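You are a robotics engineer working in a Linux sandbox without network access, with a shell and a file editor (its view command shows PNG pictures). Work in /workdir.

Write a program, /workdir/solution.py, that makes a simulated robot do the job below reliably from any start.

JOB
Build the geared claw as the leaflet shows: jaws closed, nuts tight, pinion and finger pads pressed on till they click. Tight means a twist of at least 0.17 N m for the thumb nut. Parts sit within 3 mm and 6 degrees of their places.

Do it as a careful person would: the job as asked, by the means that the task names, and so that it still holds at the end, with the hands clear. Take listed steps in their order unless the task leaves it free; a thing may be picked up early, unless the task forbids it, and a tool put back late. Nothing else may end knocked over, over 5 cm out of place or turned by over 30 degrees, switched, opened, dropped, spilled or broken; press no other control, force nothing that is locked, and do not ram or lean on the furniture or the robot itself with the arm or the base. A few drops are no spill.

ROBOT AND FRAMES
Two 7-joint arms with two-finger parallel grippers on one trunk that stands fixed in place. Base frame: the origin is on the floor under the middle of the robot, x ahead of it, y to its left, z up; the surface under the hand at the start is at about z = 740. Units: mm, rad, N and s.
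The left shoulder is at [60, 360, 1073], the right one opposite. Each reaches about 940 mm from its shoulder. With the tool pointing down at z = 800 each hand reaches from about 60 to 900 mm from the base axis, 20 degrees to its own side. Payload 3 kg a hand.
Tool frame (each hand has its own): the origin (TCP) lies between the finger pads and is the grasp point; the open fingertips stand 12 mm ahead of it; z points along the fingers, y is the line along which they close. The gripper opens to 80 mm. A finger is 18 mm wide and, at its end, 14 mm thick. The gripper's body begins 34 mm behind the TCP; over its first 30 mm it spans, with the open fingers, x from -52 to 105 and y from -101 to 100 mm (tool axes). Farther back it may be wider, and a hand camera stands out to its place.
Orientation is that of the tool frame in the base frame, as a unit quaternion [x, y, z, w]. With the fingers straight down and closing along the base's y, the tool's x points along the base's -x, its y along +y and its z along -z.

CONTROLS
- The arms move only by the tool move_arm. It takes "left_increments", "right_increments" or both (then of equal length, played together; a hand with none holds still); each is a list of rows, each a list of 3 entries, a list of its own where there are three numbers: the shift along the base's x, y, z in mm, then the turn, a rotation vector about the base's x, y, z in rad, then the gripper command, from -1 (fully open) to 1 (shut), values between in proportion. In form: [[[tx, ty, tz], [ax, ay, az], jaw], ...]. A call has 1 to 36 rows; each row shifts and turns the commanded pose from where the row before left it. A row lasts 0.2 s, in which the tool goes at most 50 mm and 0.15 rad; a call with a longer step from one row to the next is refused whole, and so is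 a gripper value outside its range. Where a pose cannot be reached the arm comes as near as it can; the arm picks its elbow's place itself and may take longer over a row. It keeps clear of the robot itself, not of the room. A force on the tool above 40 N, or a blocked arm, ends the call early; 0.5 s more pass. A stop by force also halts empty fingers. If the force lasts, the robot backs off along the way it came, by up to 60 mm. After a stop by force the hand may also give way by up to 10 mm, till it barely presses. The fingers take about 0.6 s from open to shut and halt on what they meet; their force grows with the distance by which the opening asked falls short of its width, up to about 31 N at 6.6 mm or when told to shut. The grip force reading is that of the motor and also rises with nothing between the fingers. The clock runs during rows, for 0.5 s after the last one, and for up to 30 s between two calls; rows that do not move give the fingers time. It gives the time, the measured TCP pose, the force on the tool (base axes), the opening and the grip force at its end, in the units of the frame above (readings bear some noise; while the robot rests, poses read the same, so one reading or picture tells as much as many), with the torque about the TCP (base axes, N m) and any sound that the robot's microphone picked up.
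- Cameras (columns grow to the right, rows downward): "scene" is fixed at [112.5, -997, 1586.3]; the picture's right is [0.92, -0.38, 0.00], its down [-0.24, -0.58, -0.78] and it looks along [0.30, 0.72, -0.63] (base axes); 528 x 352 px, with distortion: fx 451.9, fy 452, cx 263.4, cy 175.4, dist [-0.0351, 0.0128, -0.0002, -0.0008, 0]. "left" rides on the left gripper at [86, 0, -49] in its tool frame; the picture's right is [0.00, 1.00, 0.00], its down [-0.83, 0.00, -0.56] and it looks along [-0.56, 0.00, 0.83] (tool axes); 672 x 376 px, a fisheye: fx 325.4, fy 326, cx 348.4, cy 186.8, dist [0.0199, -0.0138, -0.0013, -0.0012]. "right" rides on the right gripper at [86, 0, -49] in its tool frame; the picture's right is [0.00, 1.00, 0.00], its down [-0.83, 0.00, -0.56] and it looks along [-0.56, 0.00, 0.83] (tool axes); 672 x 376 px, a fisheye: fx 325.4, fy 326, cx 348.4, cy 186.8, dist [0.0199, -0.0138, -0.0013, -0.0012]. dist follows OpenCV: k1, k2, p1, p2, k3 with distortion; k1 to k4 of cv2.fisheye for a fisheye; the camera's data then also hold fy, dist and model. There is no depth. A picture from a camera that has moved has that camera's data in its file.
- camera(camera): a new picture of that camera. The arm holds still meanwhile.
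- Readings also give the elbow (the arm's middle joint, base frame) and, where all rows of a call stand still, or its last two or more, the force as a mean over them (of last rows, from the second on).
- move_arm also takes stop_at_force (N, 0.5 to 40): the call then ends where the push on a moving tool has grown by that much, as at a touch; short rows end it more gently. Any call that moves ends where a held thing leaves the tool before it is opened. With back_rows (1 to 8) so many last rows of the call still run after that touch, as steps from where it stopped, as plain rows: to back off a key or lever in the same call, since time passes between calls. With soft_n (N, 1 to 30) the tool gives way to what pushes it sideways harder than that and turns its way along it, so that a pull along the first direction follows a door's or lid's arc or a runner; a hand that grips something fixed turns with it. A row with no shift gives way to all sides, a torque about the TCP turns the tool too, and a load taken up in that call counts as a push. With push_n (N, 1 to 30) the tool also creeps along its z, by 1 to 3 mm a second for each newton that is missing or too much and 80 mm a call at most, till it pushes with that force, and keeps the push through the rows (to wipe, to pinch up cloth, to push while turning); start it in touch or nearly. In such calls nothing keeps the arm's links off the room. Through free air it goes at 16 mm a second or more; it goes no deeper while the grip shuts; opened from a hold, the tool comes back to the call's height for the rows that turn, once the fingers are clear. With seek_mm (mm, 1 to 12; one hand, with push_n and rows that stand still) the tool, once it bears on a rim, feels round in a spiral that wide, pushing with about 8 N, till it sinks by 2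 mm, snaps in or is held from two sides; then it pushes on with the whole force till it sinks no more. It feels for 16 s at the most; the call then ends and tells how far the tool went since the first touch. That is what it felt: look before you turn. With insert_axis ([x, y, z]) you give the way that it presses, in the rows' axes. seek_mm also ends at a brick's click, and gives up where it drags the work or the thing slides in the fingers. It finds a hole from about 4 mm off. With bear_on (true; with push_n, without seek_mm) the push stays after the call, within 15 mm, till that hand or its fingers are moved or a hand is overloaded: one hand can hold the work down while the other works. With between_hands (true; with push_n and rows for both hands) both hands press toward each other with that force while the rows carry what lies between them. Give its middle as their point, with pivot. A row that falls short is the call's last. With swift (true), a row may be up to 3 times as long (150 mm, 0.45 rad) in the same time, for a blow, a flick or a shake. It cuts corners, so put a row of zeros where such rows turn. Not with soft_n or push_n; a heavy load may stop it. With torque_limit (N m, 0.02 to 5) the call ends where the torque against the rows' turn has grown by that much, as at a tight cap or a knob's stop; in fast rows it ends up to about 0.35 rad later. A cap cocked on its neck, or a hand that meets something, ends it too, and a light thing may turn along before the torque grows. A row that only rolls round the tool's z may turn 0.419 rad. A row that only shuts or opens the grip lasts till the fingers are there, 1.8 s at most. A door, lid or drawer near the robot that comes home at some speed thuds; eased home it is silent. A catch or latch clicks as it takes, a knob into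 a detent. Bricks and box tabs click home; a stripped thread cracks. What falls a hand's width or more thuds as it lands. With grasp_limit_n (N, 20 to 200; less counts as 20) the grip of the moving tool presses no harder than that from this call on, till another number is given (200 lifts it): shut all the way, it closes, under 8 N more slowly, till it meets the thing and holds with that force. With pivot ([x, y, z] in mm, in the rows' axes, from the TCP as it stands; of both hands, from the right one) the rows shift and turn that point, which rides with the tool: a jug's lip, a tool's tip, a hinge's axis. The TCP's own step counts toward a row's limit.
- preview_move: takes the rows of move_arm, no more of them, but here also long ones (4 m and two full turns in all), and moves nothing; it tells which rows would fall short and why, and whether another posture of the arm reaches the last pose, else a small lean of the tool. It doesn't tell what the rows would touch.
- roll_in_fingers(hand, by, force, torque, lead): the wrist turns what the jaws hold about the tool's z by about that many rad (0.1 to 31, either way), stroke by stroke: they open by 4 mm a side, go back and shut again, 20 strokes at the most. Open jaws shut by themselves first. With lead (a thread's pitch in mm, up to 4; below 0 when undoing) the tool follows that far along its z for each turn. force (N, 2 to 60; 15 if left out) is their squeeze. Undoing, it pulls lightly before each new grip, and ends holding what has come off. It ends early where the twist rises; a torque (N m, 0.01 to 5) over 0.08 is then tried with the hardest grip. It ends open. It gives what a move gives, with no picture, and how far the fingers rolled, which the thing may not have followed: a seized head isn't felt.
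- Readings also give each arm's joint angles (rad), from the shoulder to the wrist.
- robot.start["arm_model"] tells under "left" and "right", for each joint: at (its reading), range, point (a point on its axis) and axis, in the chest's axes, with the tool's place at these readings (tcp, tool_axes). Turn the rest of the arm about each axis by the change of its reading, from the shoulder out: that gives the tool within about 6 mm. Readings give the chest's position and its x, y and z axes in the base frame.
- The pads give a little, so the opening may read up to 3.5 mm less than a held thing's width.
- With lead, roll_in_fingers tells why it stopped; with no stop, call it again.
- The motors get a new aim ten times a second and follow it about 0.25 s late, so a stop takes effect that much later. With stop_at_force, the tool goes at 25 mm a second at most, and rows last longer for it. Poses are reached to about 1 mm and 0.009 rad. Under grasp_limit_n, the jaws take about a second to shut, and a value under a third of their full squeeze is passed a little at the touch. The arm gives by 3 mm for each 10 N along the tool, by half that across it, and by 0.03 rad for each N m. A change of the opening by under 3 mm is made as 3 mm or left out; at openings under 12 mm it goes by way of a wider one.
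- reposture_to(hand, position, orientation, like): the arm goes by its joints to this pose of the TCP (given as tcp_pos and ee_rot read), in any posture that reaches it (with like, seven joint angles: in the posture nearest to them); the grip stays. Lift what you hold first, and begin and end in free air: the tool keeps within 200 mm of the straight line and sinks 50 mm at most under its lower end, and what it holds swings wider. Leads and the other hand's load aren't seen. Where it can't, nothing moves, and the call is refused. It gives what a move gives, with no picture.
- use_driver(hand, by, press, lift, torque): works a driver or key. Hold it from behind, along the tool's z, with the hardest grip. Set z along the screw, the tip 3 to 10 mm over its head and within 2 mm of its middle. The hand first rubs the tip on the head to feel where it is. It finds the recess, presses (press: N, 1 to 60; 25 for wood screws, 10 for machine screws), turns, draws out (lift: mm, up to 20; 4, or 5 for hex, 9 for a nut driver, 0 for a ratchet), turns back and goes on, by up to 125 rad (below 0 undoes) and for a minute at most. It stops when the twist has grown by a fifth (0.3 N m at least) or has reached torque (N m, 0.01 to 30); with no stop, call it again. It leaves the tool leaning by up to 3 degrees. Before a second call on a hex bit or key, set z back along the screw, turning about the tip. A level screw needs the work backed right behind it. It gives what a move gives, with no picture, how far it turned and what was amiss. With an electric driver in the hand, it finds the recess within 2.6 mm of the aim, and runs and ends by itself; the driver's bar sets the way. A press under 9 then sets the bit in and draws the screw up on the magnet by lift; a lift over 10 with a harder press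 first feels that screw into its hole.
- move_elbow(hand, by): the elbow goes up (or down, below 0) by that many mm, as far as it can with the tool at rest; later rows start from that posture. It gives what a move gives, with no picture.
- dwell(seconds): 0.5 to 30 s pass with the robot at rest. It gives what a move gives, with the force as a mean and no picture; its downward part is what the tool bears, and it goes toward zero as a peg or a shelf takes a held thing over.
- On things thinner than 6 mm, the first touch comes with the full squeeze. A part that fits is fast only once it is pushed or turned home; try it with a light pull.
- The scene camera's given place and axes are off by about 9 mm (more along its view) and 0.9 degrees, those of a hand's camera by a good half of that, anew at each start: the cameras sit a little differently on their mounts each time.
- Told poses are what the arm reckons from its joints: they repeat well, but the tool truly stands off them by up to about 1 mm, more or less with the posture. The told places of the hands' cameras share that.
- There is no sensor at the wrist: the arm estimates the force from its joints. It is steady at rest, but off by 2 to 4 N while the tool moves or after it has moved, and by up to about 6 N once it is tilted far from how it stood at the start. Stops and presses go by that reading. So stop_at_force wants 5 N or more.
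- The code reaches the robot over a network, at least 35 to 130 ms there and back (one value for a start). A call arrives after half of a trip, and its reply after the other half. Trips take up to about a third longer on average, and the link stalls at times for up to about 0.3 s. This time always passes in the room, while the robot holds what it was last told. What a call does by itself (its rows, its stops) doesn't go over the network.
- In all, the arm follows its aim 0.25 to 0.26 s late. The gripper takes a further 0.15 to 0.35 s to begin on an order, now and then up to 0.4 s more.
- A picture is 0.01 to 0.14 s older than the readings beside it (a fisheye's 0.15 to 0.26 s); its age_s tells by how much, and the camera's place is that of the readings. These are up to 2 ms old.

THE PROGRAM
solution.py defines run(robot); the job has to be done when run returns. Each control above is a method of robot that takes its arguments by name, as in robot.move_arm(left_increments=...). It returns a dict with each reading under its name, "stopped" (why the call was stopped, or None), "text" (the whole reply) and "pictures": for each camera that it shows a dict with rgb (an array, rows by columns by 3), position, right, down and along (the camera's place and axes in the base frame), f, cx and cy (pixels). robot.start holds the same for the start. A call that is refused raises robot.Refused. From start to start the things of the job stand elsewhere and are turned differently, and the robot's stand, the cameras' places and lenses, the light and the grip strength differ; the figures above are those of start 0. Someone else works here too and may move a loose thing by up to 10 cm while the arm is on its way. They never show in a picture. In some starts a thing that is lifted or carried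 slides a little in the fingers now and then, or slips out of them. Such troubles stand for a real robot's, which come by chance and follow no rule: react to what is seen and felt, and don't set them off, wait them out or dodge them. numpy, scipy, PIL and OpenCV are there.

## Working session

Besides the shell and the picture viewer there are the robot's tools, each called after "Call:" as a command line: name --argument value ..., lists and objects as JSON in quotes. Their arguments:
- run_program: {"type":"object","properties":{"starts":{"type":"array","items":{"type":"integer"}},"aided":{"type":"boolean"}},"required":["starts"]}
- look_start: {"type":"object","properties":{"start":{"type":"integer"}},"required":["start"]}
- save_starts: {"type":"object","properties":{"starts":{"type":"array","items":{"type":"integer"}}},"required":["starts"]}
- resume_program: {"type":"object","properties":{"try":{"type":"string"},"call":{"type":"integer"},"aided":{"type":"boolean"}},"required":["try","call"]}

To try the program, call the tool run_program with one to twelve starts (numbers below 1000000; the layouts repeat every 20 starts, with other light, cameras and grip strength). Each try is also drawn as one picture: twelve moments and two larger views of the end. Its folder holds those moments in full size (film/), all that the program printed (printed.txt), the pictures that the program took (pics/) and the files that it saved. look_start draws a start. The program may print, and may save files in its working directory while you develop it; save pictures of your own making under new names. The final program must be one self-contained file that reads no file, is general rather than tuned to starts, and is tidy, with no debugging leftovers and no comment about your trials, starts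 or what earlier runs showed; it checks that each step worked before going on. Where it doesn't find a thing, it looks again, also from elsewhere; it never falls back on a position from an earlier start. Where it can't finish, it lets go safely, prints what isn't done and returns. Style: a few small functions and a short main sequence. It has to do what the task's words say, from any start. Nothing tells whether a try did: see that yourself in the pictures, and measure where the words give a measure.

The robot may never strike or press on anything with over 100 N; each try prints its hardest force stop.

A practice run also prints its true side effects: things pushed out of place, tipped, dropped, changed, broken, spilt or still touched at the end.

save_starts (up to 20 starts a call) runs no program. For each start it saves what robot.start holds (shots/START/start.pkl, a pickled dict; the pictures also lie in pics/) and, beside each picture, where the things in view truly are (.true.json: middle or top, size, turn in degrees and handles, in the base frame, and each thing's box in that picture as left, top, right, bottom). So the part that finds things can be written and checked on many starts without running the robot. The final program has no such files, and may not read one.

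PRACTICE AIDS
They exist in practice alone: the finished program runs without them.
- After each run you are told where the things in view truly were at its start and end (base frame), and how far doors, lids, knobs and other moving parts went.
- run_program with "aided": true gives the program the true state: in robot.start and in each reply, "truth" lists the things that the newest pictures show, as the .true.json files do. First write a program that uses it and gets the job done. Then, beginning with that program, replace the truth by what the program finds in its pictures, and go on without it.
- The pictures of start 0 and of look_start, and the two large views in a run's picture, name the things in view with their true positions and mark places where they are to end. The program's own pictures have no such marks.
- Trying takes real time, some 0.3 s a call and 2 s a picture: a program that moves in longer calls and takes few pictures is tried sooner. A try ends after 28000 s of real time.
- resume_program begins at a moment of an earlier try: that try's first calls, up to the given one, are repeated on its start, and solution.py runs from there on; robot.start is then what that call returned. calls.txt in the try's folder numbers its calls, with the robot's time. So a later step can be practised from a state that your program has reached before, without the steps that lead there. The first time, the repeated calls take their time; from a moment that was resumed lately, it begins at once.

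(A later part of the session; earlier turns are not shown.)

```bash
cd /workdir; cat src/s5_plan.py; cat src/s1_shapes.py
```

```text
# ---------------------------------------------------------------- planning

PLAY = 9.0    # how much wider than a part the fingers open


@dataclass
class Plan:
    hand: Hand
    hold: np.ndarray       # the tool's pose in the part's frame
    width: float
    target: np.ndarray     # the pose that the part is carried to
    seats: bool            # whether that is its seat, or a place on the board to grip it anew


def holds(part, grips, tilts, offsets, skews=(0,)):
    """Ways to grip a part from above with the pads about level: (hold, width, tilt to its axis, offset)."""
    spins = range(0, 360, 180 if part.kind.period >= 180 else 15)
    for (point, yaw, width), spin, tilt, skew in product(grips, spins, tilts, skews):
        axes = attitude(yaw + spin, tilt) @ turn("z", skew)
        _, closing, pointing = part.where[2, :3] @ axes
        if abs(closing) < 0.15 and pointing < -0.55:
            for x, z in offsets:
                hold = pose(point - axes @ [x, 0, z], axes)
                if not part.kind.shape.contains(apply(hold, finger_faces(width + 2))).any():
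                    yield hold, width, tilt, (x, z, skew)


def effort(bench, hand, tool):
    return max(hand.strain(tool), hand.strain(bench.over(tool)))


def easiest(bench, tools):
    """The hand and the tool pose that go together with the least effort."""
    return min(product(bench.hands, tools), key=lambda choice: effort(bench, *choice))


def verified(bench, part, plan):
    """Asks the robot whether its arm can follow the whole plan."""
    pick, place = part.where @ plan.hold, plan.target @ plan.hold
    bench.make_way(plan.hand)
    return plan.hand.reaches(*bench.route(plan.hand, plan.hand.tool, pick), *bench.route(plan.hand, pick, place))


def seating_plans(bench, part, jitter):
    """Plans that take an upright part straight to its seat, with the most room first."""
    seats = [part.seat @ pose(axes=turn("z", spin)) for spin in np.arange(0, 360, part.kind.period or 30)]
    at_seat = bench.relief(1, part)
    for margin, gap in ((6, 1.4), (4, 1.4), (2, 1.4), (2, 0.4)):
        relief, ranked = bench.relief(margin, part), []
        for hold, width, _, (_, depth, _) in holds(part, part.kind.grips[:1], [0], grid([0], np.arange(7, 11.1, 0.5))):
            if not relief.clears(part.where @ hold, width + PLAY, gap):
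                continue
            able = [hand for hand in bench.hands if effort(bench, hand, part.where @ hold) < 1]
            for hand, seat in product(able, seats):
                efforts = [effort(bench, hand, where @ hold) for where in (part.where, seat)]
                if max(efforts) < 1:
                    cost = max(efforts) + 0.3 * sum(efforts) + depth / 2 - 0.3 * (hand is bench.busy) + jitter()
                    ranked.append((cost, Plan(hand, hold, width, seat, True)))
        for _, plan in sorted(ranked, key=lambda entry: entry[0]):
            if at_seat.clears(plan.target @ plan.hold, plan.width + PLAY):
                yield plan


def free_spots(bench, part):
    """Roomy places on the board that both arms reach with ease, the best first."""
    relief = bench.relief(0, part)
    taken = relief.heights > bench.level(BOARD_Z) + 3
    relief.heights = cv2.distanceTransform(np.uint8(~taken), cv2.DIST_L2, 3)
    spots = apply(bench.board, grid(range(-160, 101, 20), range(-280, 281, 20), [BOARD_Z]))
    room = relief.at(spots) - part.kind.shape.radius
    reach = np.array([max(abs(np.linalg.norm(spot - hand.shoulder) - 600) for hand in bench.hands) for spot in spots])
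    costs = reach / 200 - np.minimum(room, 60) / 40
    while (room > 10).any():
        best = spots[np.where(room > 10, costs, np.inf).argmin()]
        room[np.linalg.norm(spots - best, axis=1) < 35] = 0
        yield best


def resting(shape, spot, axes):
    """The pose in which a shape with this attitude touches down on a spot."""
    lowest = (np.vstack(shape.corners) @ axes[2]).min()
    return pose(spot - (axes @ shape.middle) * [1, 1, 0] - lowest * UP, axes)


def handy(bench, part, where, relief):
    """Whether a pose suits the next grip, which rights a lying part and seats any other."""
    if 60 < lean(where) < 160:
        slanted = pose(apply(where, part.kind.shape.middle) + 10 * UP, attitude(heading(where[:, 2]), 50))
        return effort(bench, *easiest(bench, [slanted])) < 0.9 and relief.clears(slanted, 40)
    point, yaw, _ = part.kind.grips[0]
    grips = [pose(point, attitude(yaw + spin)) for spin in (0, 180)]
    ends = pose(where[:3, 3], turn("z", heading(where[:, 0]))), part.seat
    return part.kind.period < 180 or any(max(effort(bench, hand, end @ grip) for end in ends) < 0.95
                                         for hand, grip in product(bench.hands, grips))


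def set_downs(bench, hand, part, hold, width, slant, spots, relief):
    """Poses on the board in which the hand, at this tilt and roll, can leave a part that it holds so."""
    second_best = []
    for spot in spots:
        targets = [resting(part.kind.shape, spot, attitude(yaw, *slant) @ hold[:3, :3].T) for yaw in range(0, 360, 20)]
        for target in sorted(targets, key=lambda target: effort(bench, hand, target @ hold)):
            if effort(bench, hand, target @ hold) < 0.95 and relief.clears(target @ hold, width + PLAY, 0.5):
                if handy(bench, part, target, relief):
                    yield target
                else:
                    second_best.append(target)
    yield from second_best


def righting_plans(bench, part, jitter):
    """Plans that leave a part on a free spot: upright if possible, else as near to that as it will lie."""
    now, ranked = lean(part.where), []
    leans = [(left, left / 25) for left in (0, 6, 12, 20, 30, 40, 55) if left <= min(part.kind.steady, now + 1)]
    leans += [(90, 6), (96, 6.3)] * int(now > 60) + [(180, 12)] * int(now > 115)
    offsets, skews = grid((0, 4, -4, 8, -8), (4, 6, 8, 10, 11.5)), (0, 10, -10) if 15 < now < 165 else (0,)
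    for hold, width, tilt, (x, z, skew) in holds(part, part.kind.grips, range(-180, 180, 5), offsets, skews):
        first = angles_of(part.where @ hold)[1]
        cost = first ** 2 / 3000 + x ** 2 / 50 + (z - 5) ** 2 / 30 + abs(skew) / 8 + jitter()
        for (left, penalty), side in product(leans, (1, -1)):
            last = wrap(tilt + side * left)
            if -38 < min(first, last) and max(first, last) < 58:
                ranked.append((cost + penalty + last ** 2 / 3000, hold, width, last))
    ranked.sort(key=lambda entry: entry[0])
    near, wide = bench.relief(2, part), bench.relief(5, part)
    spots = list(islice(free_spots(bench, part), 8))
    for gap, (_, hold, width, last) in product((1.4, -0.5), ranked):
        pick = part.where @ hold
        flat = resting(part.kind.shape, np.zeros(3), attitude(0, last) @ hold[:3, :3].T) @ hold
        if apply(flat, hand_points(round(width + PLAY)))[:, 2].min() > 0.7 and near.clears(pick, width + PLAY, gap):
            hand, _ = easiest(bench, [pick])
            if effort(bench, hand, pick) < 1:
                for target in islice(set_downs(bench, hand, part, hold, width, [last], spots, wide), 2):
                    yield Plan(hand, hold, width, target, False)


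def parking(bench, hand, part, hold, width):
    """Poses on free spots in which a part that is held so can be left, to stand or fall upright if it will."""
    _, closing, pointing = hold[2, :3]
    tilt = np.clip(angles_of(hold)[1], -30, 45) if pointing < -0.5 else 0
    roll = 20 * np.sign(closing) if abs(closing) > 0.7 else 0
    spots = [spot + lift * UP for spot in islice(free_spots(bench, part), 8) for lift in (0, 2.5, 5, 10)]
    return set_downs(bench, hand, part, hold, width, (tilt, roll), spots, bench.relief(4, part))


def pinches(part):
    """Ways to pinch a part from straight above, however it lies: (how insecure, tool pose, width)."""
    points = apply(part.where, part.kind.shape.skin) - part.middle
    for yaw in range(0, 180, 10):
        local = points @ attitude(yaw)
        for x, z in grid(np.arange(-60, 61, 4), local[:, 2].min() + np.arange(-9, 28, 1.5)):
            outer, inner = (local[(np.abs(local[:, 0] - x) < half) & (local[:, 2] - z < tip)]
                            for half, tip in ((10.5, 12.5), (6, 9.1)))
            if len(inner) > 3 and 5.5 < np.ptp(outer[:, 1]) < 66:
                low, high = outer[:, 1].min(), outer[:, 1].max()
                one, other = (outer[np.abs(outer[:, 1] - y) < 0.8][:, ::2] for y in (low, high))
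                askew = np.linalg.norm(one[:, None] - other, axis=2).min() / (high - low)
                cost = 4 * askew + (high - low - np.ptp(inner[:, 1])) / 3 + abs(x) / 25 + abs(z - 2) / 20
                for axes in (attitude(yaw), attitude(yaw + 180)):
                    yield cost, pose(part.middle + attitude(yaw) @ [x, (low + high) / 2, z], axes), high - low


def rescue_plans(bench, part, jitter):
    """Plans that fetch a part out of an awkward place by any pinch that the fingers have room for."""
    relief = bench.relief(1, part)
    for _, pick, width in sorted(pinches(part), key=lambda entry: entry[0] + jitter()):
        if relief.clears(pick, width + PLAY, 0.6):
            hand, hold = easiest(bench, [pick])[0], inverse(part.where) @ pick
            if effort(bench, hand, pick) < 1:
                for target in islice(parking(bench, hand, part, hold, width), 1):
                    yield Plan(hand, hold, width, target, False)


def make_plan(bench, part, failures):
    """The best plan that the arm can follow; after failures others get their chance."""
    dice = np.random.default_rng(failures)

    def jitter():
        return 0.2 * min(failures, 3) * dice.random()

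    direct = seating_plans(bench, part, jitter) if lean(part.where) < 15 else ()
    righting, rescue = righting_plans(bench, part, jitter), rescue_plans(bench, part, jitter)
    for plan in chain(islice(direct, 12), islice(righting, 40), islice(rescue, 20)):
        if verified(bench, part, plan):
            return plan
    raise Trouble(f"there is no way to grip the {part.kind.name}")
"""Builds the geared claw: finds each part with the hand cameras, fits it, and checks that it sits.

Lengths are in mm and angles in degrees; poses are 4 x 4 matrices. A part's own frame has its
origin under its bore (or middle), z up, and the base's axes once the part is mounted.
"""
from contextlib import suppress
from dataclasses import dataclass
from functools import lru_cache
from itertools import chain, islice, product

import cv2
import numpy as np
from scipy.spatial.transform import Rotation

UP = np.array([0.0, 0.0, 1.0])


class Trouble(Exception):
    """A step did not work out."""


# ---------------------------------------------------------------- geometry

def turn(axes, *degrees):
    return Rotation.from_euler(axes, degrees if len(axes) > 1 else degrees[0], degrees=True).as_matrix()


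def pose(position=(0, 0, 0), axes=np.eye(3)):
    matrix = np.eye(4)
    matrix[:3, :3], matrix[:3, 3] = axes, position
    return matrix


def apply(matrix, points):
    return np.asarray(points, float) @ matrix[:3, :3].T + matrix[:3, 3]


def inverse(matrix):
    return pose(-matrix[:3, 3] @ matrix[:3, :3], matrix[:3, :3].T)


def nudge(change):
    """The pose of a shift (first three numbers) and a rotation vector (last three)."""
    return pose(change[:3], Rotation.from_rotvec(np.radians(change[3:])).as_matrix())


def wrap(angle, period=360.0):
    return (angle + period / 2) % period - period / 2


def heading(vector):
    return np.degrees(np.arctan2(vector[1], vector[0]))


def lean(matrix):
    return np.degrees(np.arccos(np.clip(matrix[2, 2], -1, 1)))


def grid(*axes):
    return np.array(list(product(*axes)), float)


def ring(radius, x=0.0, y=0.0):
    angles = np.linspace(0, 2 * np.pi, max(12, int(2.2 * radius)), endpoint=False)
    return np.stack([x + radius * np.cos(angles), y + radius * np.sin(angles)], 1)


def box(x0, x1, y0, y1):
    return np.array([[x0, y0], [x1, y0], [x1, y1], [x0, y1]], float)


def rounded(x, y, radius):
    rings = np.vstack([ring(radius, a, b) for a, b in grid((radius - x, x - radius), (radius - y, y - radius))])
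    return cv2.convexHull(rings.astype(np.float32))[:, 0].astype(float)


def bar(start, end, first_width, last_width):
    start, end = np.array(start, float), np.array(end, float)
    side = np.array([start[1] - end[1], end[0] - start[0]]) / np.linalg.norm(end - start) / 2
    return np.array([start - side * first_width, end - side * last_width,
                     end + side * last_width, start + side * first_width])


def gear(root, tip, angles):
    spokes = [turn("z", angle)[:2, 0] for angle in angles]
    return [(ring(root), 0, 9)] + [(bar(way * (root - 1), way * tip, 5.3, 2.4), 0, 9) for way in spokes]


def corners(outline, low, high):
    return np.vstack([np.c_[outline, np.full(len(outline), z)] for z in (low, high)])


def prism_edges(outline, low, high, spacing):
    """Rows of point, direction and the normals of the two faces that meet there."""
    rows = []
    sides = np.c_[np.roll(outline, -1, 0) - outline, np.zeros(len(outline))]
    lengths = np.linalg.norm(sides, axis=1)
    normals = np.cross(sides, UP) / lengths[:, None]
    for k, corner in enumerate(outline):
        count = max(1, round(lengths[k] / spacing))
        for share, (z, face) in product((np.arange(count) + 0.5) / count, ((low, -UP), (high, UP))):
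            rows.append([np.r_[corner, z] + share * sides[k], sides[k] / lengths[k], normals[k], face])
        for z in np.arange(low + spacing / 2, high - spacing / 3, spacing):
            rows.append([np.r_[corner, z], UP, normals[k], normals[k - 1]])
    return np.array(rows), normals


class Shape:
    """A union of upright convex prisms (outline, bottom, top), with the rims of its holes.

    Edges at the blunt heights show only as outlines.
    """

    def __init__(self, prisms, holes=(), spacing=2.5, blunt=()):
        self.prisms = prisms
        self.walls = np.zeros((len(prisms), 2 + max(len(prism[0]) for prism in prisms), 4)) + [0, 0, 0, -1]
        edges = []
        for walls, (outline, low, high) in zip(self.walls, prisms):
            rows, normals = prism_edges(outline, low, high, spacing)
            walls[:len(outline)] = np.c_[normals, -(normals[:, :2] * outline).sum(1)]
            walls[-2:] = [[0, 0, 1, -high], [0, 0, -1, low]]
            edges.append(rows)
        self.corners = [corners(*prism) for prism in prisms]
        self.centres = np.array([points.mean(0) for points in self.corners])
        self.radii = np.array([np.linalg.norm(points - points.mean(0), axis=1).max() for points in self.corners])
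        edges = np.vstack(edges)
        self.skin = edges[:, 0]
        self.middle = (self.skin.min(0) + self.skin.max(0)) / 2
        self.radius = np.linalg.norm(self.skin - self.middle, axis=1).max()
        upright = edges[:, 1, 2:] > 0.5
        outside = edges[:, 0] + 0.2 * edges[:, 2] + np.where(upright, 0.2, -0.2) * edges[:, 3]
        edges = [edges[~self.contains(outside)]]
        for outline, z, face in holes:
            rows = prism_edges(outline, z, z, min(spacing, 2.0))[0][::2]
            rows[:, 2:] = face * UP
            edges.append(rows)
        self.edges = np.vstack(edges)
        rim = np.arange(len(self.edges)) >= len(edges[0])
        crease = (self.edges[:, 2] * self.edges[:, 3]).sum(1) < 0.75
        self.sharp = rim | (crease & ~np.isin(self.edges[:, 0, 2], blunt))

    def contains(self, points):
        return (self.walls @ np.c_[points, np.ones(len(points))].T < 0).all(1).any(0)

    def hides(self, points, eye):
        """Which points this shape hides from the eye; all in its own frame."""
        rays = eye - points
        rays /= np.linalg.norm(rays, axis=1)[:, None]
        off_line = np.linalg.norm(np.cross(rays[:, None], self.centres - eye), axis=2)
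        ray, prism = np.nonzero(off_line < self.radii)
        walls = self.walls[prism]
        gaps = np.einsum("nwk,nk->nw", walls[..., :3], points[ray]) + walls[..., 3]
        rates = np.einsum("nwk,nk->nw", walls[..., :3], rays[ray]) + 1e-9
        enter = np.where(rates < 0, -gaps / rates, 0).max(1)
        leave = np.where(rates > 0, -gaps / rates, np.inf).min(1)
        return np.isin(np.arange(len(points)), ray[leave > enter + 0.5])

    def seen_from(self, eye):
        """The edge samples that show from the eye, and which of them lie on an outline."""
        facing = np.einsum("nfk,nk->nf", self.edges[:, 2:], eye - self.edges[:, 0]) > 0
        outline = facing[:, 0] != facing[:, 1]
        shown = np.flatnonzero(outline | (facing.all(1) & self.sharp))
        shown = shown[~self.hides(self.edges[shown, 0], eye)]
        return self.edges[shown], outline[shown]


def bore(radius, low, high, x=0.0, y=0.0):
    return [(ring(radius, x, y), low, -1), (ring(radius, x, y), high, 1)]


def jaw_shape(side, first_tooth):
    elbow, tip = (-48, side * 9.85), (PIN_X, -side * PIN_Y)
    limbs = [bar((0, 0), elbow, 16, 16), bar(elbow, tip, 16, 16), ring(8, *elbow), ring(8, *tip)]
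    prisms = gear(20.3, 26.7, first_tooth + 22.5 * np.arange(11)) + [(limb, 0, 9) for limb in limbs]
    return Shape(prisms + [(ring(2.4, *tip), 9, 18)], bore(4.2, 0, 9), 3.5)


def finger_boxes(opening):
    """The fingers in the tool frame, as ranges of x, y and z."""
    slices = ((9, 0, 14.5, -6, 12), (10, 0, 19, -14, -6), (11, 5, 26, -34, -14))
    return [((-x, x), sorted(side * (opening / 2 + y) for y in (inner, outer)), (back, front))
            for side in (1, -1) for x, inner, outer, back, front in slices]


def box_surfaces(boxes, spacing):
    points = [grid(*(np.linspace(a, b, int((b - a) / spacing) + 2) for a, b in ranges)) for ranges in boxes]
    return np.vstack([block[((block == block.min(0)) | (block == block.max(0))).any(1)] for block in points])


@lru_cache(None)
def finger_faces(opening):
    return grid((-9, -4.5, 0, 4.5, 9), (-opening / 2, opening / 2), np.arange(-13.5, 12.1, 1.5))


@lru_cache(None)
def hand_points(opening):
    """Points on the fingers, the gripper's body, its camera and the wrist, in the tool frame."""
    body = [((-26, 26), (-103, 103), (-100, -32)), ((-53, -26), (-20, 20), (-82, -43)),
            ((72, 94), (-17, 17), (-85, -47)), ((26, 108), (-17, 17), (-98, -64))]
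    wrist = [((-66, 66), (-100, 100), (-170, -100)), ((-60, 60), (-60, 60), (-270, -170))]
    return np.vstack([box_surfaces(finger_boxes(opening), 4), box_surfaces(body, 8), box_surfaces(wrist, 30)])


# ---------------------------------------------------------------- the kit

BOLT_X, BOLT_Y, BOLT_TOP = 18.6, 24.0, 39.0       # from the middle of the base plate's top face
PIN_X, PIN_Y = -85.5, 14.8                        # from a jaw's bore
BOARD_Z, TABLE_Z = -24.0, -38.0                   # from the base plate's top face

BASE = Shape([(rounded(80.7, 55.2, 6), -6, 0), (box(-75.6, -57.6, -50, 50), 0, 10)]
             + [(ring(radius, BOLT_X, y), low, high) for y in (BOLT_Y, -BOLT_Y)
                for radius, low, high in ((4, 0, 20), (3, 20, BOLT_TOP))],
             [(box(54.3, 67.5, 7.1, 30.8), 0, 1)], 4.0)
RAILS = ([box(-28, 86, y - 3, y + 3) for y in (-198, -182, 182, 198)]
         + [box(-139, -91, y - 3, y + 3) for y in (-234, -206)] + [box(-91, 91, y - 18, y + 18) for y in (-47, 47)])
BOARD = Shape([(box(-190, 130, -310, 310), TABLE_Z, BOARD_Z), (box(-79, 79, -54, 54), BOARD_Z, -6)]
              + [(rail, BOARD_Z, BOARD_Z + 8) for rail in RAILS], spacing=40)
LEAFLET = Shape([(box(0, 3, -210, 210), 0, 300)], spacing=10)
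SERVO = Shape([(box(-6, 6, -11.3, 11.3), 0, 22.3), (box(-6, 6, -16, 16), 16, 18),
               (ring(5.5, 0, 5.3), 22.3, 26), (ring(2.5, 0, 5.3), 26, 31.5)])
SPACER = Shape([(ring(11), 0, 10)], bore(4.3, 0, 10))
NUT = Shape([(ring(7), 0, 4), (ring(12.3), 4, 13)], bore(3.15, 0, 13))
PAD = Shape([(ring(8.5), 0, 13), (ring(7.5), 13, 15)], spacing=1.5, blunt=[13],
            holes=5 * bore(2.5, 0, 15)[:1])    # only its hole tells its faces apart, so that counts fivefold
PINION = Shape(gear(14.5, 20.6, range(15, 360, 30)) + [(ring(7), 9, 19)], bore(2.8, 0, 20)[:1])
BRIDGE = Shape([(rounded(12, 40, 5), 0, 6)], bore(3.3, 0, 6, 0, BOLT_Y) + bore(3.3, 0, 6, 0, -BOLT_Y))
RED_JAW, GREEN_JAW = jaw_shape(1, -135), jaw_shape(-1, -101.25)


def attitudes(leans, step, about="y"):
    """Ways to lie, in groups: leant by one angle about an own axis, and turned to every heading."""
    return [[turn("z", yaw) @ turn(about, angle) for yaw in np.arange(0, 360, step)] for angle in leans]


@dataclass(eq=False)
class Kind:
    name: str
    count: int
    shape: Shape
    colour: str
    period: float          # the turn about z that leaves it the same; 0 if it is round
    two_faced: bool        # whether either face may be up
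    ways: list             # groups of attitudes in which it may lie, the usual one first
    grips: list            # point between the pads, heading of the tool, width there; the first for seating
    steady: float = 20     # the lean from which it safely falls back upright


ROUND_WAYS = attitudes((0, 180), 360) + attitudes((30, 50, 70, 90, 115, 145), 20)
JAW_WAYS = attitudes((0, -10, 10), 7.5) + attitudes((180, 90, -90), 7.5, "x")
SERVOS = Kind("servo", 1, SERVO, "blue", 360, False, attitudes((0, 90, -90), 15) + attitudes((75, -75), 15, "x"),
              [((0, 0, 23), 90, 12), ((0, 0, 16), 0, 32), ((0, 0, 6), 0, 22.6)], 6)
SPACERS = Kind("spacer", 2, SPACER, "white", 0, True, ROUND_WAYS[:1] + ROUND_WAYS[2:6], [((0, 0, 5), 0, 22)], 40)
NUTS = Kind("thumb nut", 2, NUT, "brass", 0, False, ROUND_WAYS, [((0, 0, 8.5), 0, 24.5)], 40)
PADS = Kind("finger pad", 2, PAD, "black", 0, False, ROUND_WAYS[:2] + attitudes((45, 90), 20), [((0, 0, 7), 0, 17)])
PINIONS = Kind("pinion", 1, PINION, "white", 30, False,
               [attitudes((0,), 7.5)[0][:4]] + attitudes((25, 90, 145, 180), 20),
               [((0, 0, 15), 0, 14), ((0, 0, 4.5), 15, 41)], 55)
BRIDGES = Kind("bridge", 1, BRIDGE, "orange", 180, True, attitudes((0, 90), 7.5), [((0, 0, 3), 90, 24)])
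RED_JAWS = Kind("red jaw", 1, RED_JAW, "red", 360, False, JAW_WAYS, [((-32, 6.6, 4.5), -11.6, 16)])
GREEN_JAWS = Kind("green jaw", 1, GREEN_JAW, "green", 360, False, JAW_WAYS, [((-32, -6.6, 4.5), 11.6, 16)])
KINDS = (RED_JAWS, GREEN_JAWS, SERVOS, PINIONS, BRIDGES, NUTS, SPACERS, PADS)
```

```bash
cd /workdir; cat dev/stuck.py; cat dev/tr.sh; cat dev/trace.py; ls runs 2>/dev/null | tail -30; ls
```

```text
import sys,re,glob
for f in sorted(sum((glob.glob(f'runs/{p}*/trace.txt') for p in sys.argv[1:]),[])):
    out=''; step=None; goal=None
    for l in open(f):
        m=re.search(r'===== (.*) \d call',l)
        if m: step=''.join(w[:2] for w in m[1].split()); goal=None
        m=re.search(r'goal \(([-\d.]+),([-\d.]+),([-\d.]+)',l)
        if m: goal=list(map(float,m.groups())); out+=f' {step}:'
        m=re.search(r"#\d+ move_arm \w (\{.+\}) \[([-\d.]+), ([-\d.]+), ([-\d.]+)\]",l)
        if m and goal:
            h=float(m[4])-goal[2]
            out+=('S' if 'seek' in m[1] else 'P' if 'push' in m[1] else '')+f'{h:.0f}'+('!' if 'snap' in l else '')+','
        if 'misfit' in l: out+='m'+l.split()[2][:3]; goal=None
        if 'TROUBLE' in l: out+='T'; goal=None
    print(f.split('/')[1],out)
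#!/bin/bash
# compact trace: tr.sh run_start [from] [to]
sed -E 's/(left|right) joints allow a turn about the tool.s z of: \[[^]]*\]//; s/the force on the tool changed by as much as was asked; the commanded.*/FORCE/; s/ \((left|right) hand\)//; s/ cpu[0-9]$//; s/[ |]+$//; s/stop_at_force/saf/; s/move_arm //; s/, /,/g; s/  +/ /g' /workdir/runs/$1/trace.txt | grep -vE '#[0-9]+ [lr] \{\} \[[^]]*\] F \[[^]]*\] w [0-9.]+$' | grep -vE "\{'saf': 7\} \[[^]]*\] F \[[^]]*\] w [0-9.]+$" | awk -v a=${2:-0} -v b=${3:-99999} '{t=substr($1,2)+0; if(t>=a&&t<=b)print}' | cut -c1-${W:-250}


# ======== development tracing ========
import pickle, time, os, traceback
np.set_printoptions(precision=2, suppress=True, linewidth=200)
LOG = open("trace.txt", "w"); JOINTS = open("joints.txt", "w"); SHOTS = []; STATE = {}
def log(*a): print(f"[{STATE.get('clock',0):.0f}]", *a, file=LOG, flush=True)
def fp(T): return f"({T[0,3]:.1f},{T[1,3]:.1f},{T[2,3]:.1f}|y{heading(T[:,0]):.1f},l{lean(T):.1f})"
def ft(T): return f"({T[0,3]:.1f},{T[1,3]:.1f},{T[2,3]:.1f}|{angles_of(T).round(0)})"
class Spy:
    def __init__(s, r): s.r = r; s.start = r.start; s.Refused = r.Refused; s.n = 0
    def __getattr__(s, name):
        def call(**k):
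            s.n += 1; out = getattr(s.r, name)(**k)
            if 'clock' in out: STATE['clock'] = out['clock']
            if out.get('truth'): STATE['truth'] = out['truth']
            extra = ' | '.join(x for x in out['text'].split('\n') if not x.startswith(('left_', 'right_', 'chest', 'clock', 'left joints', 'right joints', 'hardest press') + ('stops so far',) * (x == STATE.get('stops', 'stops so far: 0'))))
            STATE['stops'] = next((x for x in out['text'].split('\n') if x.startswith('stops so far')), STATE.get('stops', 'stops so far: 0'))
            side = k.get('hand') or ('left' if 'left_increments' in k else 'right')
            opts = {a: b for a, b in k.items() if 'increments' not in a and a not in ('position', 'orientation', 'like', 'hand')}
            if side + '_elbow' in out and name != 'camera': print(s.n, out['clock'], name, side[0], out[side + '_tcp_pos'], out[side + '_joint angles'], out[side + '_elbow'], out[side + '_grip_width'], out[side + '_ft_force'], file=JOINTS, flush=True)
            if name == 'preview_move':
                if 'short' in extra: log('  preview', extra[:170])
            elif name != 'camera' and (opts or extra or name != 'move_arm'):
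                log(f'  #{s.n}', name, side[0], opts, out[side + '_tcp_pos'], 'F', out[side + '_ft_force'], 'w', out[side + '_grip_width'], extra[:260])
            return out
        return call
_look = Hand.look
def look(self):
    v = _look(self); SHOTS.append(dict(rgb=cv2.imencode('.png', v.rgb.astype(np.uint8))[1], tool=v.tool, opening=v.opening, focal=v.focal, centre=v.centre, warp=v.warp, side=self.side, skew=self.lens.skew, gain=self.lens.gain, truth=STATE.get('truth'), clock=STATE.get('clock'), tag=traceback.extract_stack()[-2 - (traceback.extract_stack()[-2].name == 'view_from')].name, step=STATE.get('step'), load=self.load and (self.load[0].kind.name, self.load[1]), base=STATE['bench'].base, parts=[(p.kind.name, p.where) for p in STATE['bench'].parts])); return v
Hand.look = look
def traced(name, before=None, after=None):
    f = globals()[name]
    def g(*a, **k):
        t = time.process_time(); pre = before(*a) if before else None
        r = f(*a, **k)
        if after: log(name, after(r, pre, *a), f'cpu{time.process_time()-t:.0f}')
        return r
    globals()[name] = g
traced('find_base', lambda b: STATE.update(bench=b), lambda r, p, b: fp(b.base) + ' leaflet' + fp(b.leaflet))
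traced('calibrate', None, lambda r, p, b, h: f"{h.side} {len(r)} {fp(b.base)} {h.lens.skew[:3,3]} m{match(BASE,b.base,r):.2f}")
traced('survey', None, lambda r, p, b, *v: ' '.join(q.kind.name[:3] + fp(q.where) for q in b.parts if q not in b.mounted.values()) + ' leaflet' + fp(b.leaflet))
traced('attempt', lambda b, s, f: (STATE.update(step=s.name), log('=====', s.name, f, 'call', b.hands[0].robot.n)))
traced('examine', None, lambda r, p, b, q: f"{len(r)} views {fp(q.where)} q{match(q.kind.shape,q.where,r,b.around(q.middle,q)):.2f} fill{filling(q.kind,q.where,r):.2f}")
traced('make_plan', None, lambda r, p, b, q, *a: f"{r.hand.side} seats={r.seats} pick{ft(q.where@r.hold)} e{effort(b,r.hand,q.where@r.hold):.2f} place{ft(r.target@r.hold)} e{effort(b,r.hand,r.target@r.hold):.2f} grip{apply(inverse(r.hold),q.kind.grips[0][0])} lean>{lean(r.target):.0f}")
traced('reach_for', lambda b, q, *a: q.where, lambda r, p, b, q, plan, v: f"refit {(q.where-p)[:3,3]}")
traced('pick_up', None, lambda r, p, b, q, plan: f"w{plan.hand.width} held{plan.hand.load[1][:3,3]}")
traced('check_load', lambda b, h, v: h.load[1], lambda r, p, b, h, v: f"d{(h.load[1]-p)[:3,3]} rot{np.degrees(Rotation.from_matrix(h.load[1][:3,:3]@p[:3,:3].T).as_rotvec())} m{match(h.load[0].kind.shape,h.load[0].where,[v]):.2f}")
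traced('follow_claw', None, lambda r, p, b, v: fp(b.base) + ''.join(f" {n[:3]}{fp(inverse(b.base)@b.mounted[n].where)}" for n in ('servo', 'red jaw', 'green jaw') if n in b.mounted))
for n in ('slide_on', 'press_on', 'screw_on'): traced(n, lambda h, g: log('  goal', ft(g), 'at', ft(h.tool)))
for s in STEPS: s.fasten = globals()[s.fasten.__name__]
traced('misfit', None, lambda r, *a: f"{r:.2f}")
_T = Trouble.__init__
def _init(self, *a): log('TROUBLE', *a); _T(self, *a)
Trouble.__init__ = _init
_run = run
def run(robot):
    import cProfile; P = cProfile.Profile(time.process_time)
    try: P.runcall(_run, Spy(robot)); P.dump_stats('prof')
    except Exception: log(traceback.format_exc()); print(traceback.format_exc()[-400:])
    finally: log('cpu', time.process_time(), 'maxrss', __import__('resource').getrusage(0).ru_maxrss // 1024); pickle.dump(SHOTS, open('shots.pkl', 'wb'))
021_start103
021_start104
021_start108
021_start109
021_start110
021_start111
021_start112
022_start100
022_start105
022_start114
022_start118
022_start119
022_start130
022_start131
022_start132
023_start114
023_start119
023_start130
024_start130
025_start114
026_start114
027_start114
028_start141
028_start146
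028_start147
028_start150
028_start153
028_start155
028_start156
028_start157
dev
pics
runs
shots
solution.py
src
start0
v
```

```bash
cd /workdir; python3 dev/stuck.py 028 2>&1 | cut -c1-260
```

```text
028_start141  se:16,-0,m1.2 lesp:0,0,m0.3 risp:1,m0.5 reja:11,10,S0,m0.7 grja:1,m0.9 br:0,m0.7 lethnu: lethnu:-1,m1.0 rithnu: rithnu:-1,m1.2 pi:2,P1,P0!,m1.0 refipa:8,6,1,P-1!,m1.2 grfipa:0,P-1!,m1.4
028_start146  se:16,16,S-1,m1.0 lesp:21,21,S1,m0.8 risp:21,0,m0.5 reja:10,10,S-1,m0.8 grja:11,10,S2,T grja:11,11,S4,m3.2Tm2.8 grja:10,8,6,S4,m2.9TTTTTTT
028_start147  se:0,m1.2 lesp:20,0,m0.8T risp:21,21,S0,m1.0 reja:0,0,m0.7 grja:10,1,0,m0.5 br:1,1,m0.4 lethnu: lethnu:-1,m0.6 rithnu: rithnu:-1,m0.8 pi:2,2,P0!,m0.7 refipa:1,P-0!,m1.1 grfipa:10,10,P-1!,m0.8
028_start150  se:16,0,m0.7 lesp:1,1,m0.6T risp:1,m0.6 reja:11,10,S0,minfTminf reja:0,m0.7 grja:11,10,S1,m0.9 br:0,m0.7 lethnu: lethnu:-0,m0.6 rithnu: rithnu:-1,m0.7 pi:5,1,P1,P-0!,m1.0 refipa:9,9,P9,S-1!,m1.0 grfipa:9,9,P-1!,m1.2
028_start153  se:15,-1,m0.8 lesp:21,0,m0.6 risp:21,0,m0.9 reja:10,10,S0,m0.8 grja:11,11,S1,m0.4 br:0,m0.7 lethnu: lethnu:-1,m1.0 rithnu: rithnu:-1,m0.6 pi:5,5,P5,S5,P5,P5,P5,T pi:7,5,5,P4,P4,P4,P4,P4,T pi:7,7,P7,S-1!,m1.2 refipa:9,9,P8,S-1!,m1.2 grfipa:1,P-0!,
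028_start155  se:16,0,m0.9 lesp:21,0,0,m1.2 risp:0,m0.5 reja:1,1,m0.4 grja:1,0,m0.8 br:1,m0.5 lethnu: lethnu:-1,m0.6 rithnu: rithnu:-1,m0.5 pi:8,8,P0!,m0.6 refipa:10,10,P10,S-0!,m1.0 grfipa:12,P0,P-1!,m1.4
028_start156  se:-1,m1.1 lesp:0,m0.8 risp:0,m0.7 reja:1,m0.5 grja:1,1,m0.7 br:0,m0.7 lethnu: lethnu:-0,m0.6T rithnu: rithnu:-1,m0.2 pi:1,P1,P-0!,m0.7 refipa:8,1,P-1!,m1.2 grfipa:0,P-1!,m0.8
028_start157  se:-1,m0.5 lesp:1,0,m0.7 risp:0,m0.6 reja:1,m0.6 grja:10,10,S3,TTTT grja:-1,minfTTTTTTTT
```

```bash
cd /workdir; grep -n "=====" runs/028_start146/trace.txt | head -30; W=230 dev/tr.sh 028_start146 | awk '/===== red jaw 0/,/===== green jaw 3/'
```

```text
5:[87] ===== servo 0 call 41
25:[208] ===== left spacer 0 call 80
39:[269] ===== right spacer 0 call 104
52:[323] ===== red jaw 0 call 127
67:[384] ===== green jaw 0 call 152
84:[495] ===== green jaw 1 call 201
101:[632] ===== green jaw 2 call 249
123:[860] ===== green jaw 3 call 307
126:[1040] ===== green jaw 4 call 340
129:[1231] ===== green jaw 5 call 373
133:[1421] ===== green jaw 6 call 408
137:[1595] ===== green jaw 7 call 443
[323] ===== red jaw 0 call 127
[340] examine 2 views (530.1,70.2,761.4|y-0.3,l0.0) q0.70 fill0.91
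[340] make_plan left seats=True pick(498.1,76.9,775.4|[-12. -0. -0.]) e0.46 place(456.1,-89.3,802.0|[-11. 0. 0.]) e0.57 grip[ 0. -0. 9.5] lean>0
[349] reach_for refit [-0.03 0.11 0.44]
[352] pick_up w15.2 held[-32.8 -0.03 13.97]
[355] check_load d[ 0.54 0.26 -0.28] rot[-0. -0. -0.03] m0.74
[355] follow_claw (469.6,-119.3,778.0|y0.2,l0.0) ser(60.9,18.6,-16.0|y-0.3,l0.0)
[357] goal (456.5,-89.0,801.7|[-11. 0. -0.]) at (456.0,-89.5,834.8|[-11. 0. 0.])
[360] #143 l {'saf': 7} [456.8,-88.4,812.0] F [0.5,-0.8,-1.3] w 15.2 stopped in row 10: FORCE
[361] #144 l {'saf': 7} [457.0,-89.6,811.7] F [1.3,0.3,-1.3] w 15.2 stopped in row 3: FORCE
[369] #145 l {'push_n': 12,'seek_mm': 4} [456.4,-90.6,801.0] F [-0.9,-0.2,-0.5] w 15.2 the left tool went since the first touch: [-0.3,-1.2,-10.0] | stopped in row 3: it sank and bears again,or is held from two sides; the commande
[369] check_load d[-0.25 -0.01 -0.13] rot[-0. 0.15 -0.33] m0.58
[384] follow_claw (469.8,-120.3,777.8|y0.2,l0.0) ser(61.0,18.6,-16.0|y-1.2,l0.0)
[384] misfit 0.84
[384] ===== green jaw 0 call 152
[399] examine 2 views (530.1,-310.0,761.7|y0.4,l0.0) q0.64 fill0.81
[405] #159 reposture_to r {} [507.9,-351.9,926.6] F [-0.9,-0.5,0.3] w 80.0
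[405] make_plan right seats=True pick(498.1,-316.8,775.7|[12. -0. 0.]) e0.49 place(456.5,-151.0,801.8|[12. 0. 0.]) e0.46 grip[0. 0. 9.5] lean>0
[415] reach_for refit [-0.05 0.33 0.73]
[418] pick_up w15.2 held[-32.87 0.03 14.09]
[421] check_load d[ 0.45 0.18 -0.31] rot[-0. 0.25 0.16] m0.70
[421] follow_claw (470.2,-120.1,778.2|y0.1,l0.0) ser(61.0,18.6,-16.0|y-1.2,l0.0) red(18.6,24.0,10.0|y1.1,l0.0)
[424] goal (456.9,-150.3,801.9|[11. -0. -0.]) at (457.3,-151.1,835.2|[11. -0. 0.])
[427] #170 r {'saf': 7} [457.1,-149.9,812.6] F [-0.3,-0.8,0.8] w 15.2 stopped in row 10: FORCE
[428] #171 r {'saf': 7} [456.7,-150.5,812.1] F [-1.6,-2.6,1.8] w 15.2 stopped in row 4: FORCE
[435] #172 r {'push_n': 12,'seek_mm': 4} [456.4,-151.4,804.4] F [-0.4,0.4,2.3] w 15.3 the right tool went since the first touch: [-0.7,-1.0,-7.6] | stopped in row 3: it sank and bears again,or is held from two sides; the commanded
[435] check_load d[-0.12 -0.32 -3.07] rot[-1.01 -3.41 0.47] m0.61
[435] TROUBLE it has caught and turned in the fingers
[495] survey gre(322.6,91.1,753.2|y68.5,l0.0) pin(334.5,-183.7,754.0|y3.0,l0.0) bri(355.9,-340.8,761.3|y0.2,l0.0) thu(425.1,-246.5,753.4|y-0.0,l0.0) thu(267.4,-66.2,740.0|y-0.0,l0.0) fin(443.6,-15.0,753.9|y0.0,l0.0) fin(535.5,-5.0
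[495] ===== green jaw 1 call 201
[539] examine 2 views (323.1,91.5,753.7|y68.4,l0.0) q0.67 fill0.79
[539] make_plan right seats=True pick(317.5,59.3,767.7|[80. -0. 0.]) e0.28 place(456.7,-150.1,802.2|[11. -0. 0.]) e0.46 grip[0. 0. 9.5] lean>0
[550] reach_for refit [-0.35 -0.2 0.9 ]
[554] pick_up w15.2 held[-32.79 0.03 13.88]
[558] check_load d[ 0.45 0.13 -0.52] rot[-0. 0.01 0.31] m0.71
[558] follow_claw (470.3,-119.4,778.2|y0.6,l0.0) ser(61.0,18.6,-16.0|y-1.2,l0.0) red(18.7,24.2,10.0|y1.5,l0.0)
[560] goal (457.4,-149.6,801.5|[11. -0. -0.]) at (457.0,-149.8,834.5|[11. -0. 0.])
[563] #217 r {'saf': 7} [457.7,-149.5,812.5] F [-0.2,-0.6,-0.7] w 15.2 stopped in row 10: FORCE
[564] #218 r {'saf': 7} [457.1,-149.0,812.3] F [-0.8,-2.8,-1.1] w 15.2 stopped in row 3: FORCE
[570] #219 r {'push_n': 12,'seek_mm': 4} [457.6,-149.7,805.6] F [1.5,-0.1,3.9] w 15.3 the right tool went since the first touch: [0.2,-0.4,-6.8] | stopped in row 3: it sank and bears again,or is held from two sides; the commanded 
[570] check_load d[ 0.27 -0.07 1.26] rot[-0.93 2.44 0.24] m0.54
[583] follow_claw (471.1,-119.9,778.0|y0.3,l0.0) ser(61.1,18.5,-16.0|y-1.9,l0.0) red(18.2,24.4,10.0|y1.9,l0.0)
[583] misfit 3.26
[583] TROUBLE it does not sit right
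[632] survey gre(489.0,-143.4,789.5|y-1.9,l6.1) pin(334.3,-183.8,754.3|y2.8,l0.0) bri(355.4,-340.7,762.3|y180.0,l0.0) thu(424.7,-245.6,754.8|y-0.0,l0.0) thu(267.8,-66.2,740.4|y-0.0,l0.0) fin(443.5,-15.0,754.2|y-0.0,l0.0) fin(535.3
[632] ===== green jaw 2 call 249
[665] #251 reposture_to l {} [386.7,-42.2,994.1] F [0.4,0.7,-2.8] w 79.8
[730] examine 4 views (489.5,-143.5,789.7|y-2.0,l5.8) q0.65 fill0.80 cpu68
[730] follow_claw (471.1,-119.9,778.0|y0.3,l0.0) ser(61.1,18.7,-16.0|y-0.9,l0.0) red(18.3,24.2,10.0|y2.0,l0.0)
[730] misfit 2.88
[730] make_plan right seats=True pick(458.3,-149.8,803.2|[10. 4. 5.]) e0.44 place(457.7,-149.5,799.5|[10. -0. 0.]) e0.45 grip[0. 0. 7.] lean>0
[772] reach_for refit [-0.24 0.37 0.3 ]
[775] pick_up w15.2 held[-32.3 0.03 11.86]
[778] check_load d[ 0.37 0.1 -0.33] rot[-0. 0.13 0.44] m0.69
[778] follow_claw (471.0,-119.3,778.1|y0.3,l0.0) ser(61.1,18.7,-16.0|y-0.9,l0.0) red(18.2,24.2,10.0|y1.9,l0.0)
[780] goal (458.3,-149.1,799.6|[10. -0. -0.]) at (458.7,-148.8,833.4|[11. -0. 0.])
[783] #272 r {'saf': 7} [458.2,-149.6,809.8] F [0.6,-0.6,0.5] w 15.2 stopped in row 11: FORCE
[784] #273 r {'saf': 7} [457.9,-148.8,807.1] F [-3.5,-1.6,-1.9] w 15.3 stopped in row 4: FORCE
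[785] #274 r {'saf': 7} [457.8,-148.7,805.6] F [0.2,-0.7,-0.7] w 15.3 stopped in row 3: FORCE
[793] #275 r {'push_n': 12,'seek_mm': 4} [457.0,-151.1,803.2] F [-0.7,1.2,-1.0] w 15.3 the right tool went since the first touch: [-1.2,-2.4,-1.9] | stopped in row 3: it sank and bears again,or is held from two sides; the commande
[793] check_load d[ 0.31 -0.01 1.77] rot[-1.1 3.63 0.09] m0.56
[806] follow_claw (470.3,-121.0,778.1|y0.1,l0.0) ser(61.2,18.7,-16.0|y-0.3,l0.0) red(18.3,24.4,10.0|y1.7,l0.0)
[806] misfit 2.99
[806] TROUBLE it does not sit right
[819] #288 reposture_to r {} [400.2,-120.3,927.4] F [0.2,-0.2,1.6] w 79.9
[860] survey gre(488.1,-144.4,789.4|y-0.7,l5.8) pin(333.9,-183.0,753.9|y2.9,l0.0) bri(355.5,-340.1,762.3|y-180.0,l0.0) thu(425.2,-246.2,753.6|y0.0,l0.0) thu(267.9,-66.2,739.9|y0.0,l0.0) fin(443.6,-14.9,753.8|y-0.0,l0.0) fin(535.7,
[860] ===== green jaw 3 call 307
```

```bash
cd /workdir; ls runs/028_start146 runs/028_start146/film; cat dev/pics.py; cat dev/off.py
```

```text
runs/028_start146:
calls.txt
film
film.png
joints.txt
pics
printed.txt
prof
shots.pkl
solution.py
trace.txt

runs/028_start146/film:
00_0s.png
01_46s.png
02_121s.png
03_185s.png
04_265s.png
05_369s.png
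06_529s.png
07_760s.png
08_1074s.png
09_1275s.png
10_1543s.png
11_1714s.png
exec(open('/workdir/dev/raw.py').read())
P=raw(sys.argv[1]); lo,hi=int(sys.argv[2]),int(sys.argv[3]); zmax=float(sys.argv[4]) if len(sys.argv)>4 else 2000
ns=[n for n in sorted(P) if lo<=n<=hi and P[n]['position'][2]<zmax]
print([(n,P[n]['side'][0],int(P[n]['position'][2])) for n in sorted(P) if lo-20<=n<=hi+40])
sheet([cv2.resize(P[n]['rgb'],(420,235)) for n in ns],4,'/workdir/v/a.png',[f"{n}{P[n]['side'][0]} {np.round(P[n]['position']).astype(int)}" for n in ns])
import sys,glob,time,pickle; sys.path.insert(0,'/workdir/dev')
from util import load, grid as sheet
for f in sorted(glob.glob('/workdir/src/s[0-9]*.py')): exec(compile(open(f).read(),f,'exec'))
np.set_printoptions(precision=2,suppress=True,linewidth=200)
def draw(view,items,z=3,box=None,at=None):
    im=cv2.resize(view.rgb.astype(np.uint8),None,fx=z,fy=z,interpolation=cv2.INTER_CUBIC)
    for shape,T in items:
        _,uv,n,o=view.trace(shape,T)
        for u in (uv+.5)*z-.5: cv2.circle(im,(int(u[0]*16),int(u[1]*16)),14,(0,255,255),-1,cv2.LINE_AA,4)
    if box:
        c=(view.project(apply(items[0][1],items[0][0].middle) if at is None else at)+.5)*z; im=cv2.getRectSubPix(im,box,(float(int(c[0])),float(int(c[1]))))
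    return im
def shots(run):
    out=[]; lenses={}
    for s in pickle.load(open(f'/workdir/runs/{run}/shots.pkl','rb')):
        key=(s['side'],s['skew'].tobytes(),np.asarray(s['gain']).tobytes())
        if key not in lenses: lenses[key]=Lens(); lenses[key].skew,lenses[key].gain=s['skew'],s['gain']
        s['lens']=lenses[key]; out.append(s)
    return out
def view_of(s,lens=None):
    v=View.__new__(View); v.rgb=cv2.imdecode(s['rgb'],1).astype(np.float32); v.lens=lens or s['lens']
    for k in ('tool','opening','focal','centre','warp'): setattr(v,k,s[k])
    v.prepare(); return v
KN={k.name:k for k in KINDS}
```

```bash
cd /workdir; W=200 dev/tr.sh 028_start157 | awk '/===== red jaw 0/,/===== green jaw 1/'; echo; for f in runs/02[38]*/trace.txt; do echo -n "$f "; awk '/===== green jaw 0/{p=1} p&&/follow_claw/{match($0,/red\([^)]*\)/); printf "%s ", substr($0,RSTART,RLENGTH); match($0,/gre\([^)]*\)/); if(RSTART) printf "%s ", substr($0,RSTART,RLENGTH); n++} n>=3{exit}' $f; echo; done
```

```text
[267] ===== red jaw 0 call 105
[278] examine 2 views (729.1,169.5,762.7|y-0.0,l0.0) q0.68 fill0.77
[278] make_plan left seats=True pick(697.1,176.1,776.2|[-12. -0. 0.]) e0.47 place(656.1,10.0,801.7|[-12. 0. 0.]) e0.57 grip[ 0. -0. 9.] lean>0
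[288] reach_for refit [-0.11 -0.09 -0.06]
[292] pick_up w15.3 held[-32.61 -0.03 13.8 ]
[295] check_load d[ 0.09 -0.29 -0. ] rot[-0. 0.12 0.04] m0.75
[295] follow_claw (669.1,-20.9,778.4|y0.2,l0.0) ser(60.6,18.9,-16.0|y-0.6,l0.0)
[297] goal (655.7,9.9,802.1|[-11. -0. -0.]) at (656.1,9.7,835.5|[-11. 0. -0.])
[300] check_load d[ 0.01 0.1 -0.3 ] rot[ 0. -0.13 -0.1 ] m0.59
[316] follow_claw (669.4,-21.0,778.4|y0.0,l0.0) ser(60.6,19.1,-16.0|y-0.5,l0.0)
[316] misfit 0.67
[316] ===== green jaw 0 call 127
[332] examine 2 views (729.9,-209.8,762.1|y0.1,l0.0) q0.67 fill0.78
[332] make_plan right seats=True pick(697.9,-216.5,776.1|[12. -0. -0.]) e0.43 place(656.0,-51.6,802.4|[12. -0. 0.]) e0.49 grip[0. 0. 9.5] lean>0
[342] reach_for refit [-0.02 0.05 0.19]
[346] pick_up w15.3 held[-33.09 0.03 14.04]
[349] check_load d[ 0.56 -0.08 -0.13] rot[-0. 0.4 0.06] m0.65
[349] follow_claw (670.1,-19.8,778.3|y0.1,l0.0) ser(60.6,19.1,-16.0|y-0.5,l0.0) red(18.7,23.8,10.0|y0.4,l0.0)
[351] goal (656.7,-50.1,802.0|[11. -0. -0.]) at (656.7,-51.0,834.2|[11. -0. -0.])
[354] #143 r {'saf': 7} [656.6,-49.6,811.8] F [3.6,-1.1,3.4] w 15.3 stopped in row 10: FORCE
[355] #144 r {'saf': 7} [657.1,-49.5,812.0] F [2.7,-0.8,2.6] w 15.3 stopped in row 3: FORCE
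[358] #145 r {'push_n': 12,'seek_mm': 4} [657.4,-49.9,805.3] F [1.1,-0.6,4.1] w 15.3 the right tool went since the first touch: [0.2,-0.2,-6.3] | stopped in row 3: it sank and bears again,or is held f
[358] check_load d[ 0.49 -0.1 1.6 ] rot[-1.23 3.01 0.16] m0.48
[358] TROUBLE it has caught and turned in the fingers
[366] #149 r {'saf': 7} [511.3,152.7,810.5] F [2.7,0.6,1.2] w 15.3 stopped in row 4: FORCE
[367] #150 r {'saf': 7} [510.9,153.0,802.3] F [0.6,0.6,1.1] w 15.3 stopped in row 5: FORCE
[368] #151 r {'saf': 7} [511.9,153.0,801.7] F [-0.3,1.2,1.5] w 15.3 stopped in row 4: FORCE
[368] TROUBLE something lies in the way
[374] #153 r {'saf': 7} [515.7,158.0,808.2] F [0.6,0.6,1.0] w 15.3 stopped in row 4: FORCE
[375] #154 r {'saf': 7} [515.6,158.2,808.3] F [0.4,1.3,1.5] w 15.3 stopped in row 3: FORCE
[375] TROUBLE something lies in the way
[381] #156 r {'saf': 7} [513.6,164.4,803.8] F [2.5,0.1,0.4] w 15.3 stopped in row 5: FORCE
[382] #157 r {'saf': 7} [513.6,163.9,802.1] F [1.5,-0.1,-0.1] w 15.3 stopped in row 4: FORCE
[383] #158 r {'saf': 7} [514.9,163.7,800.6] F [1.0,-0.6,1.3] w 15.3 stopped in row 3: FORCE
[383] TROUBLE something lies in the way
[386] #159 r {'saf': 7} [514.4,163.9,799.4] F [0.3,0.1,1.6] w 15.3 stopped in row 3: FORCE
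[438] survey gre(487.9,184.8,795.4|y127.7,l13.1) pin(740.0,-130.0,754.1|y0.1,l0.0) bri(554.9,-239.9,762.7|y-179.7,l0.0) thu(533.9,-147.9,754.3|y0.0,l0.0) thu(457.0,-232.7,740.8|y0.0,l0.0) fin(631.3,11
[438] ===== green jaw 1 call 183

runs/023_start114/trace.txt red(18.5,24.1,10.0|y-0.1,l0.0) red(18.4,24.3,10.0|y-1.0,l0.0) red(18.6,24.0,10.0|y-1.1,l0.0) gre(18.3,-23.9,10.0|y1.3,l0.0) 
runs/023_start119/trace.txt red(18.5,24.0,10.0|y0.9,l0.0) red(18.4,23.9,10.0|y1.2,l0.0) red(18.2,24.4,10.0|y-1.0,l0.0) 
runs/023_start130/trace.txt red(18.1,24.1,10.0|y0.2,l0.0) red(18.1,24.6,10.0|y0.4,l0.0) red(18.1,24.6,10.0|y0.3,l0.0) gre(18.6,-23.6,10.0|y-0.4,l0.0) 
runs/028_start141/trace.txt red(18.3,24.0,10.0|y-0.7,l0.0) red(18.5,23.9,10.0|y-0.6,l0.0) red(18.2,24.0,10.0|y-0.6,l0.0) gre(18.6,-23.6,10.0|y0.6,l0.0) 
runs/028_start146/trace.txt red(18.6,24.0,10.0|y1.1,l0.0) red(18.7,24.2,10.0|y1.5,l0.0) red(18.2,24.4,10.0|y1.9,l0.0) 
runs/028_start147/trace.txt red(18.6,24.0,10.0|y0.1,l0.0) red(19.0,24.0,10.0|y0.2,l0.0) red(19.0,23.8,10.0|y0.1,l0.0) gre(18.4,-24.3,10.0|y0.5,l0.0) 
runs/028_start150/trace.txt red(18.5,24.0,10.0|y0.2,l0.0) red(18.9,24.3,10.0|y-0.5,l0.0) red(18.8,24.3,10.0|y-0.5,l0.0) gre(18.5,-23.6,10.0|y-1.5,l0.0) 
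runs/028_start153/trace.txt red(18.6,24.3,10.0|y-0.8,l0.0) red(18.5,24.5,10.0|y-0.6,l0.0) red(18.6,24.2,10.0|y-0.7,l0.0) gre(18.3,-23.9,10.0|y1.1,l0.0) 
runs/028_start155/trace.txt red(18.7,24.1,10.0|y0.2,l0.0) red(18.8,24.1,10.0|y0.2,l0.0) red(19.0,23.9,10.0|y0.1,l0.0) gre(18.5,-24.3,10.0|y0.1,l0.0) 
runs/028_start156/trace.txt red(18.6,24.0,10.0|y-0.2,l0.0) red(18.9,24.1,10.0|y-0.1,l0.0) red(18.8,24.1,10.0|y-0.1,l0.0) gre(18.7,-24.3,10.0|y0.4,l0.0) 
runs/028_start157/trace.txt red(18.7,23.8,10.0|y0.4,l0.0) red(18.7,23.9,10.0|y5.5,l0.0) red(18.8,23.7,10.0|y-18.5,l0.0) 
```

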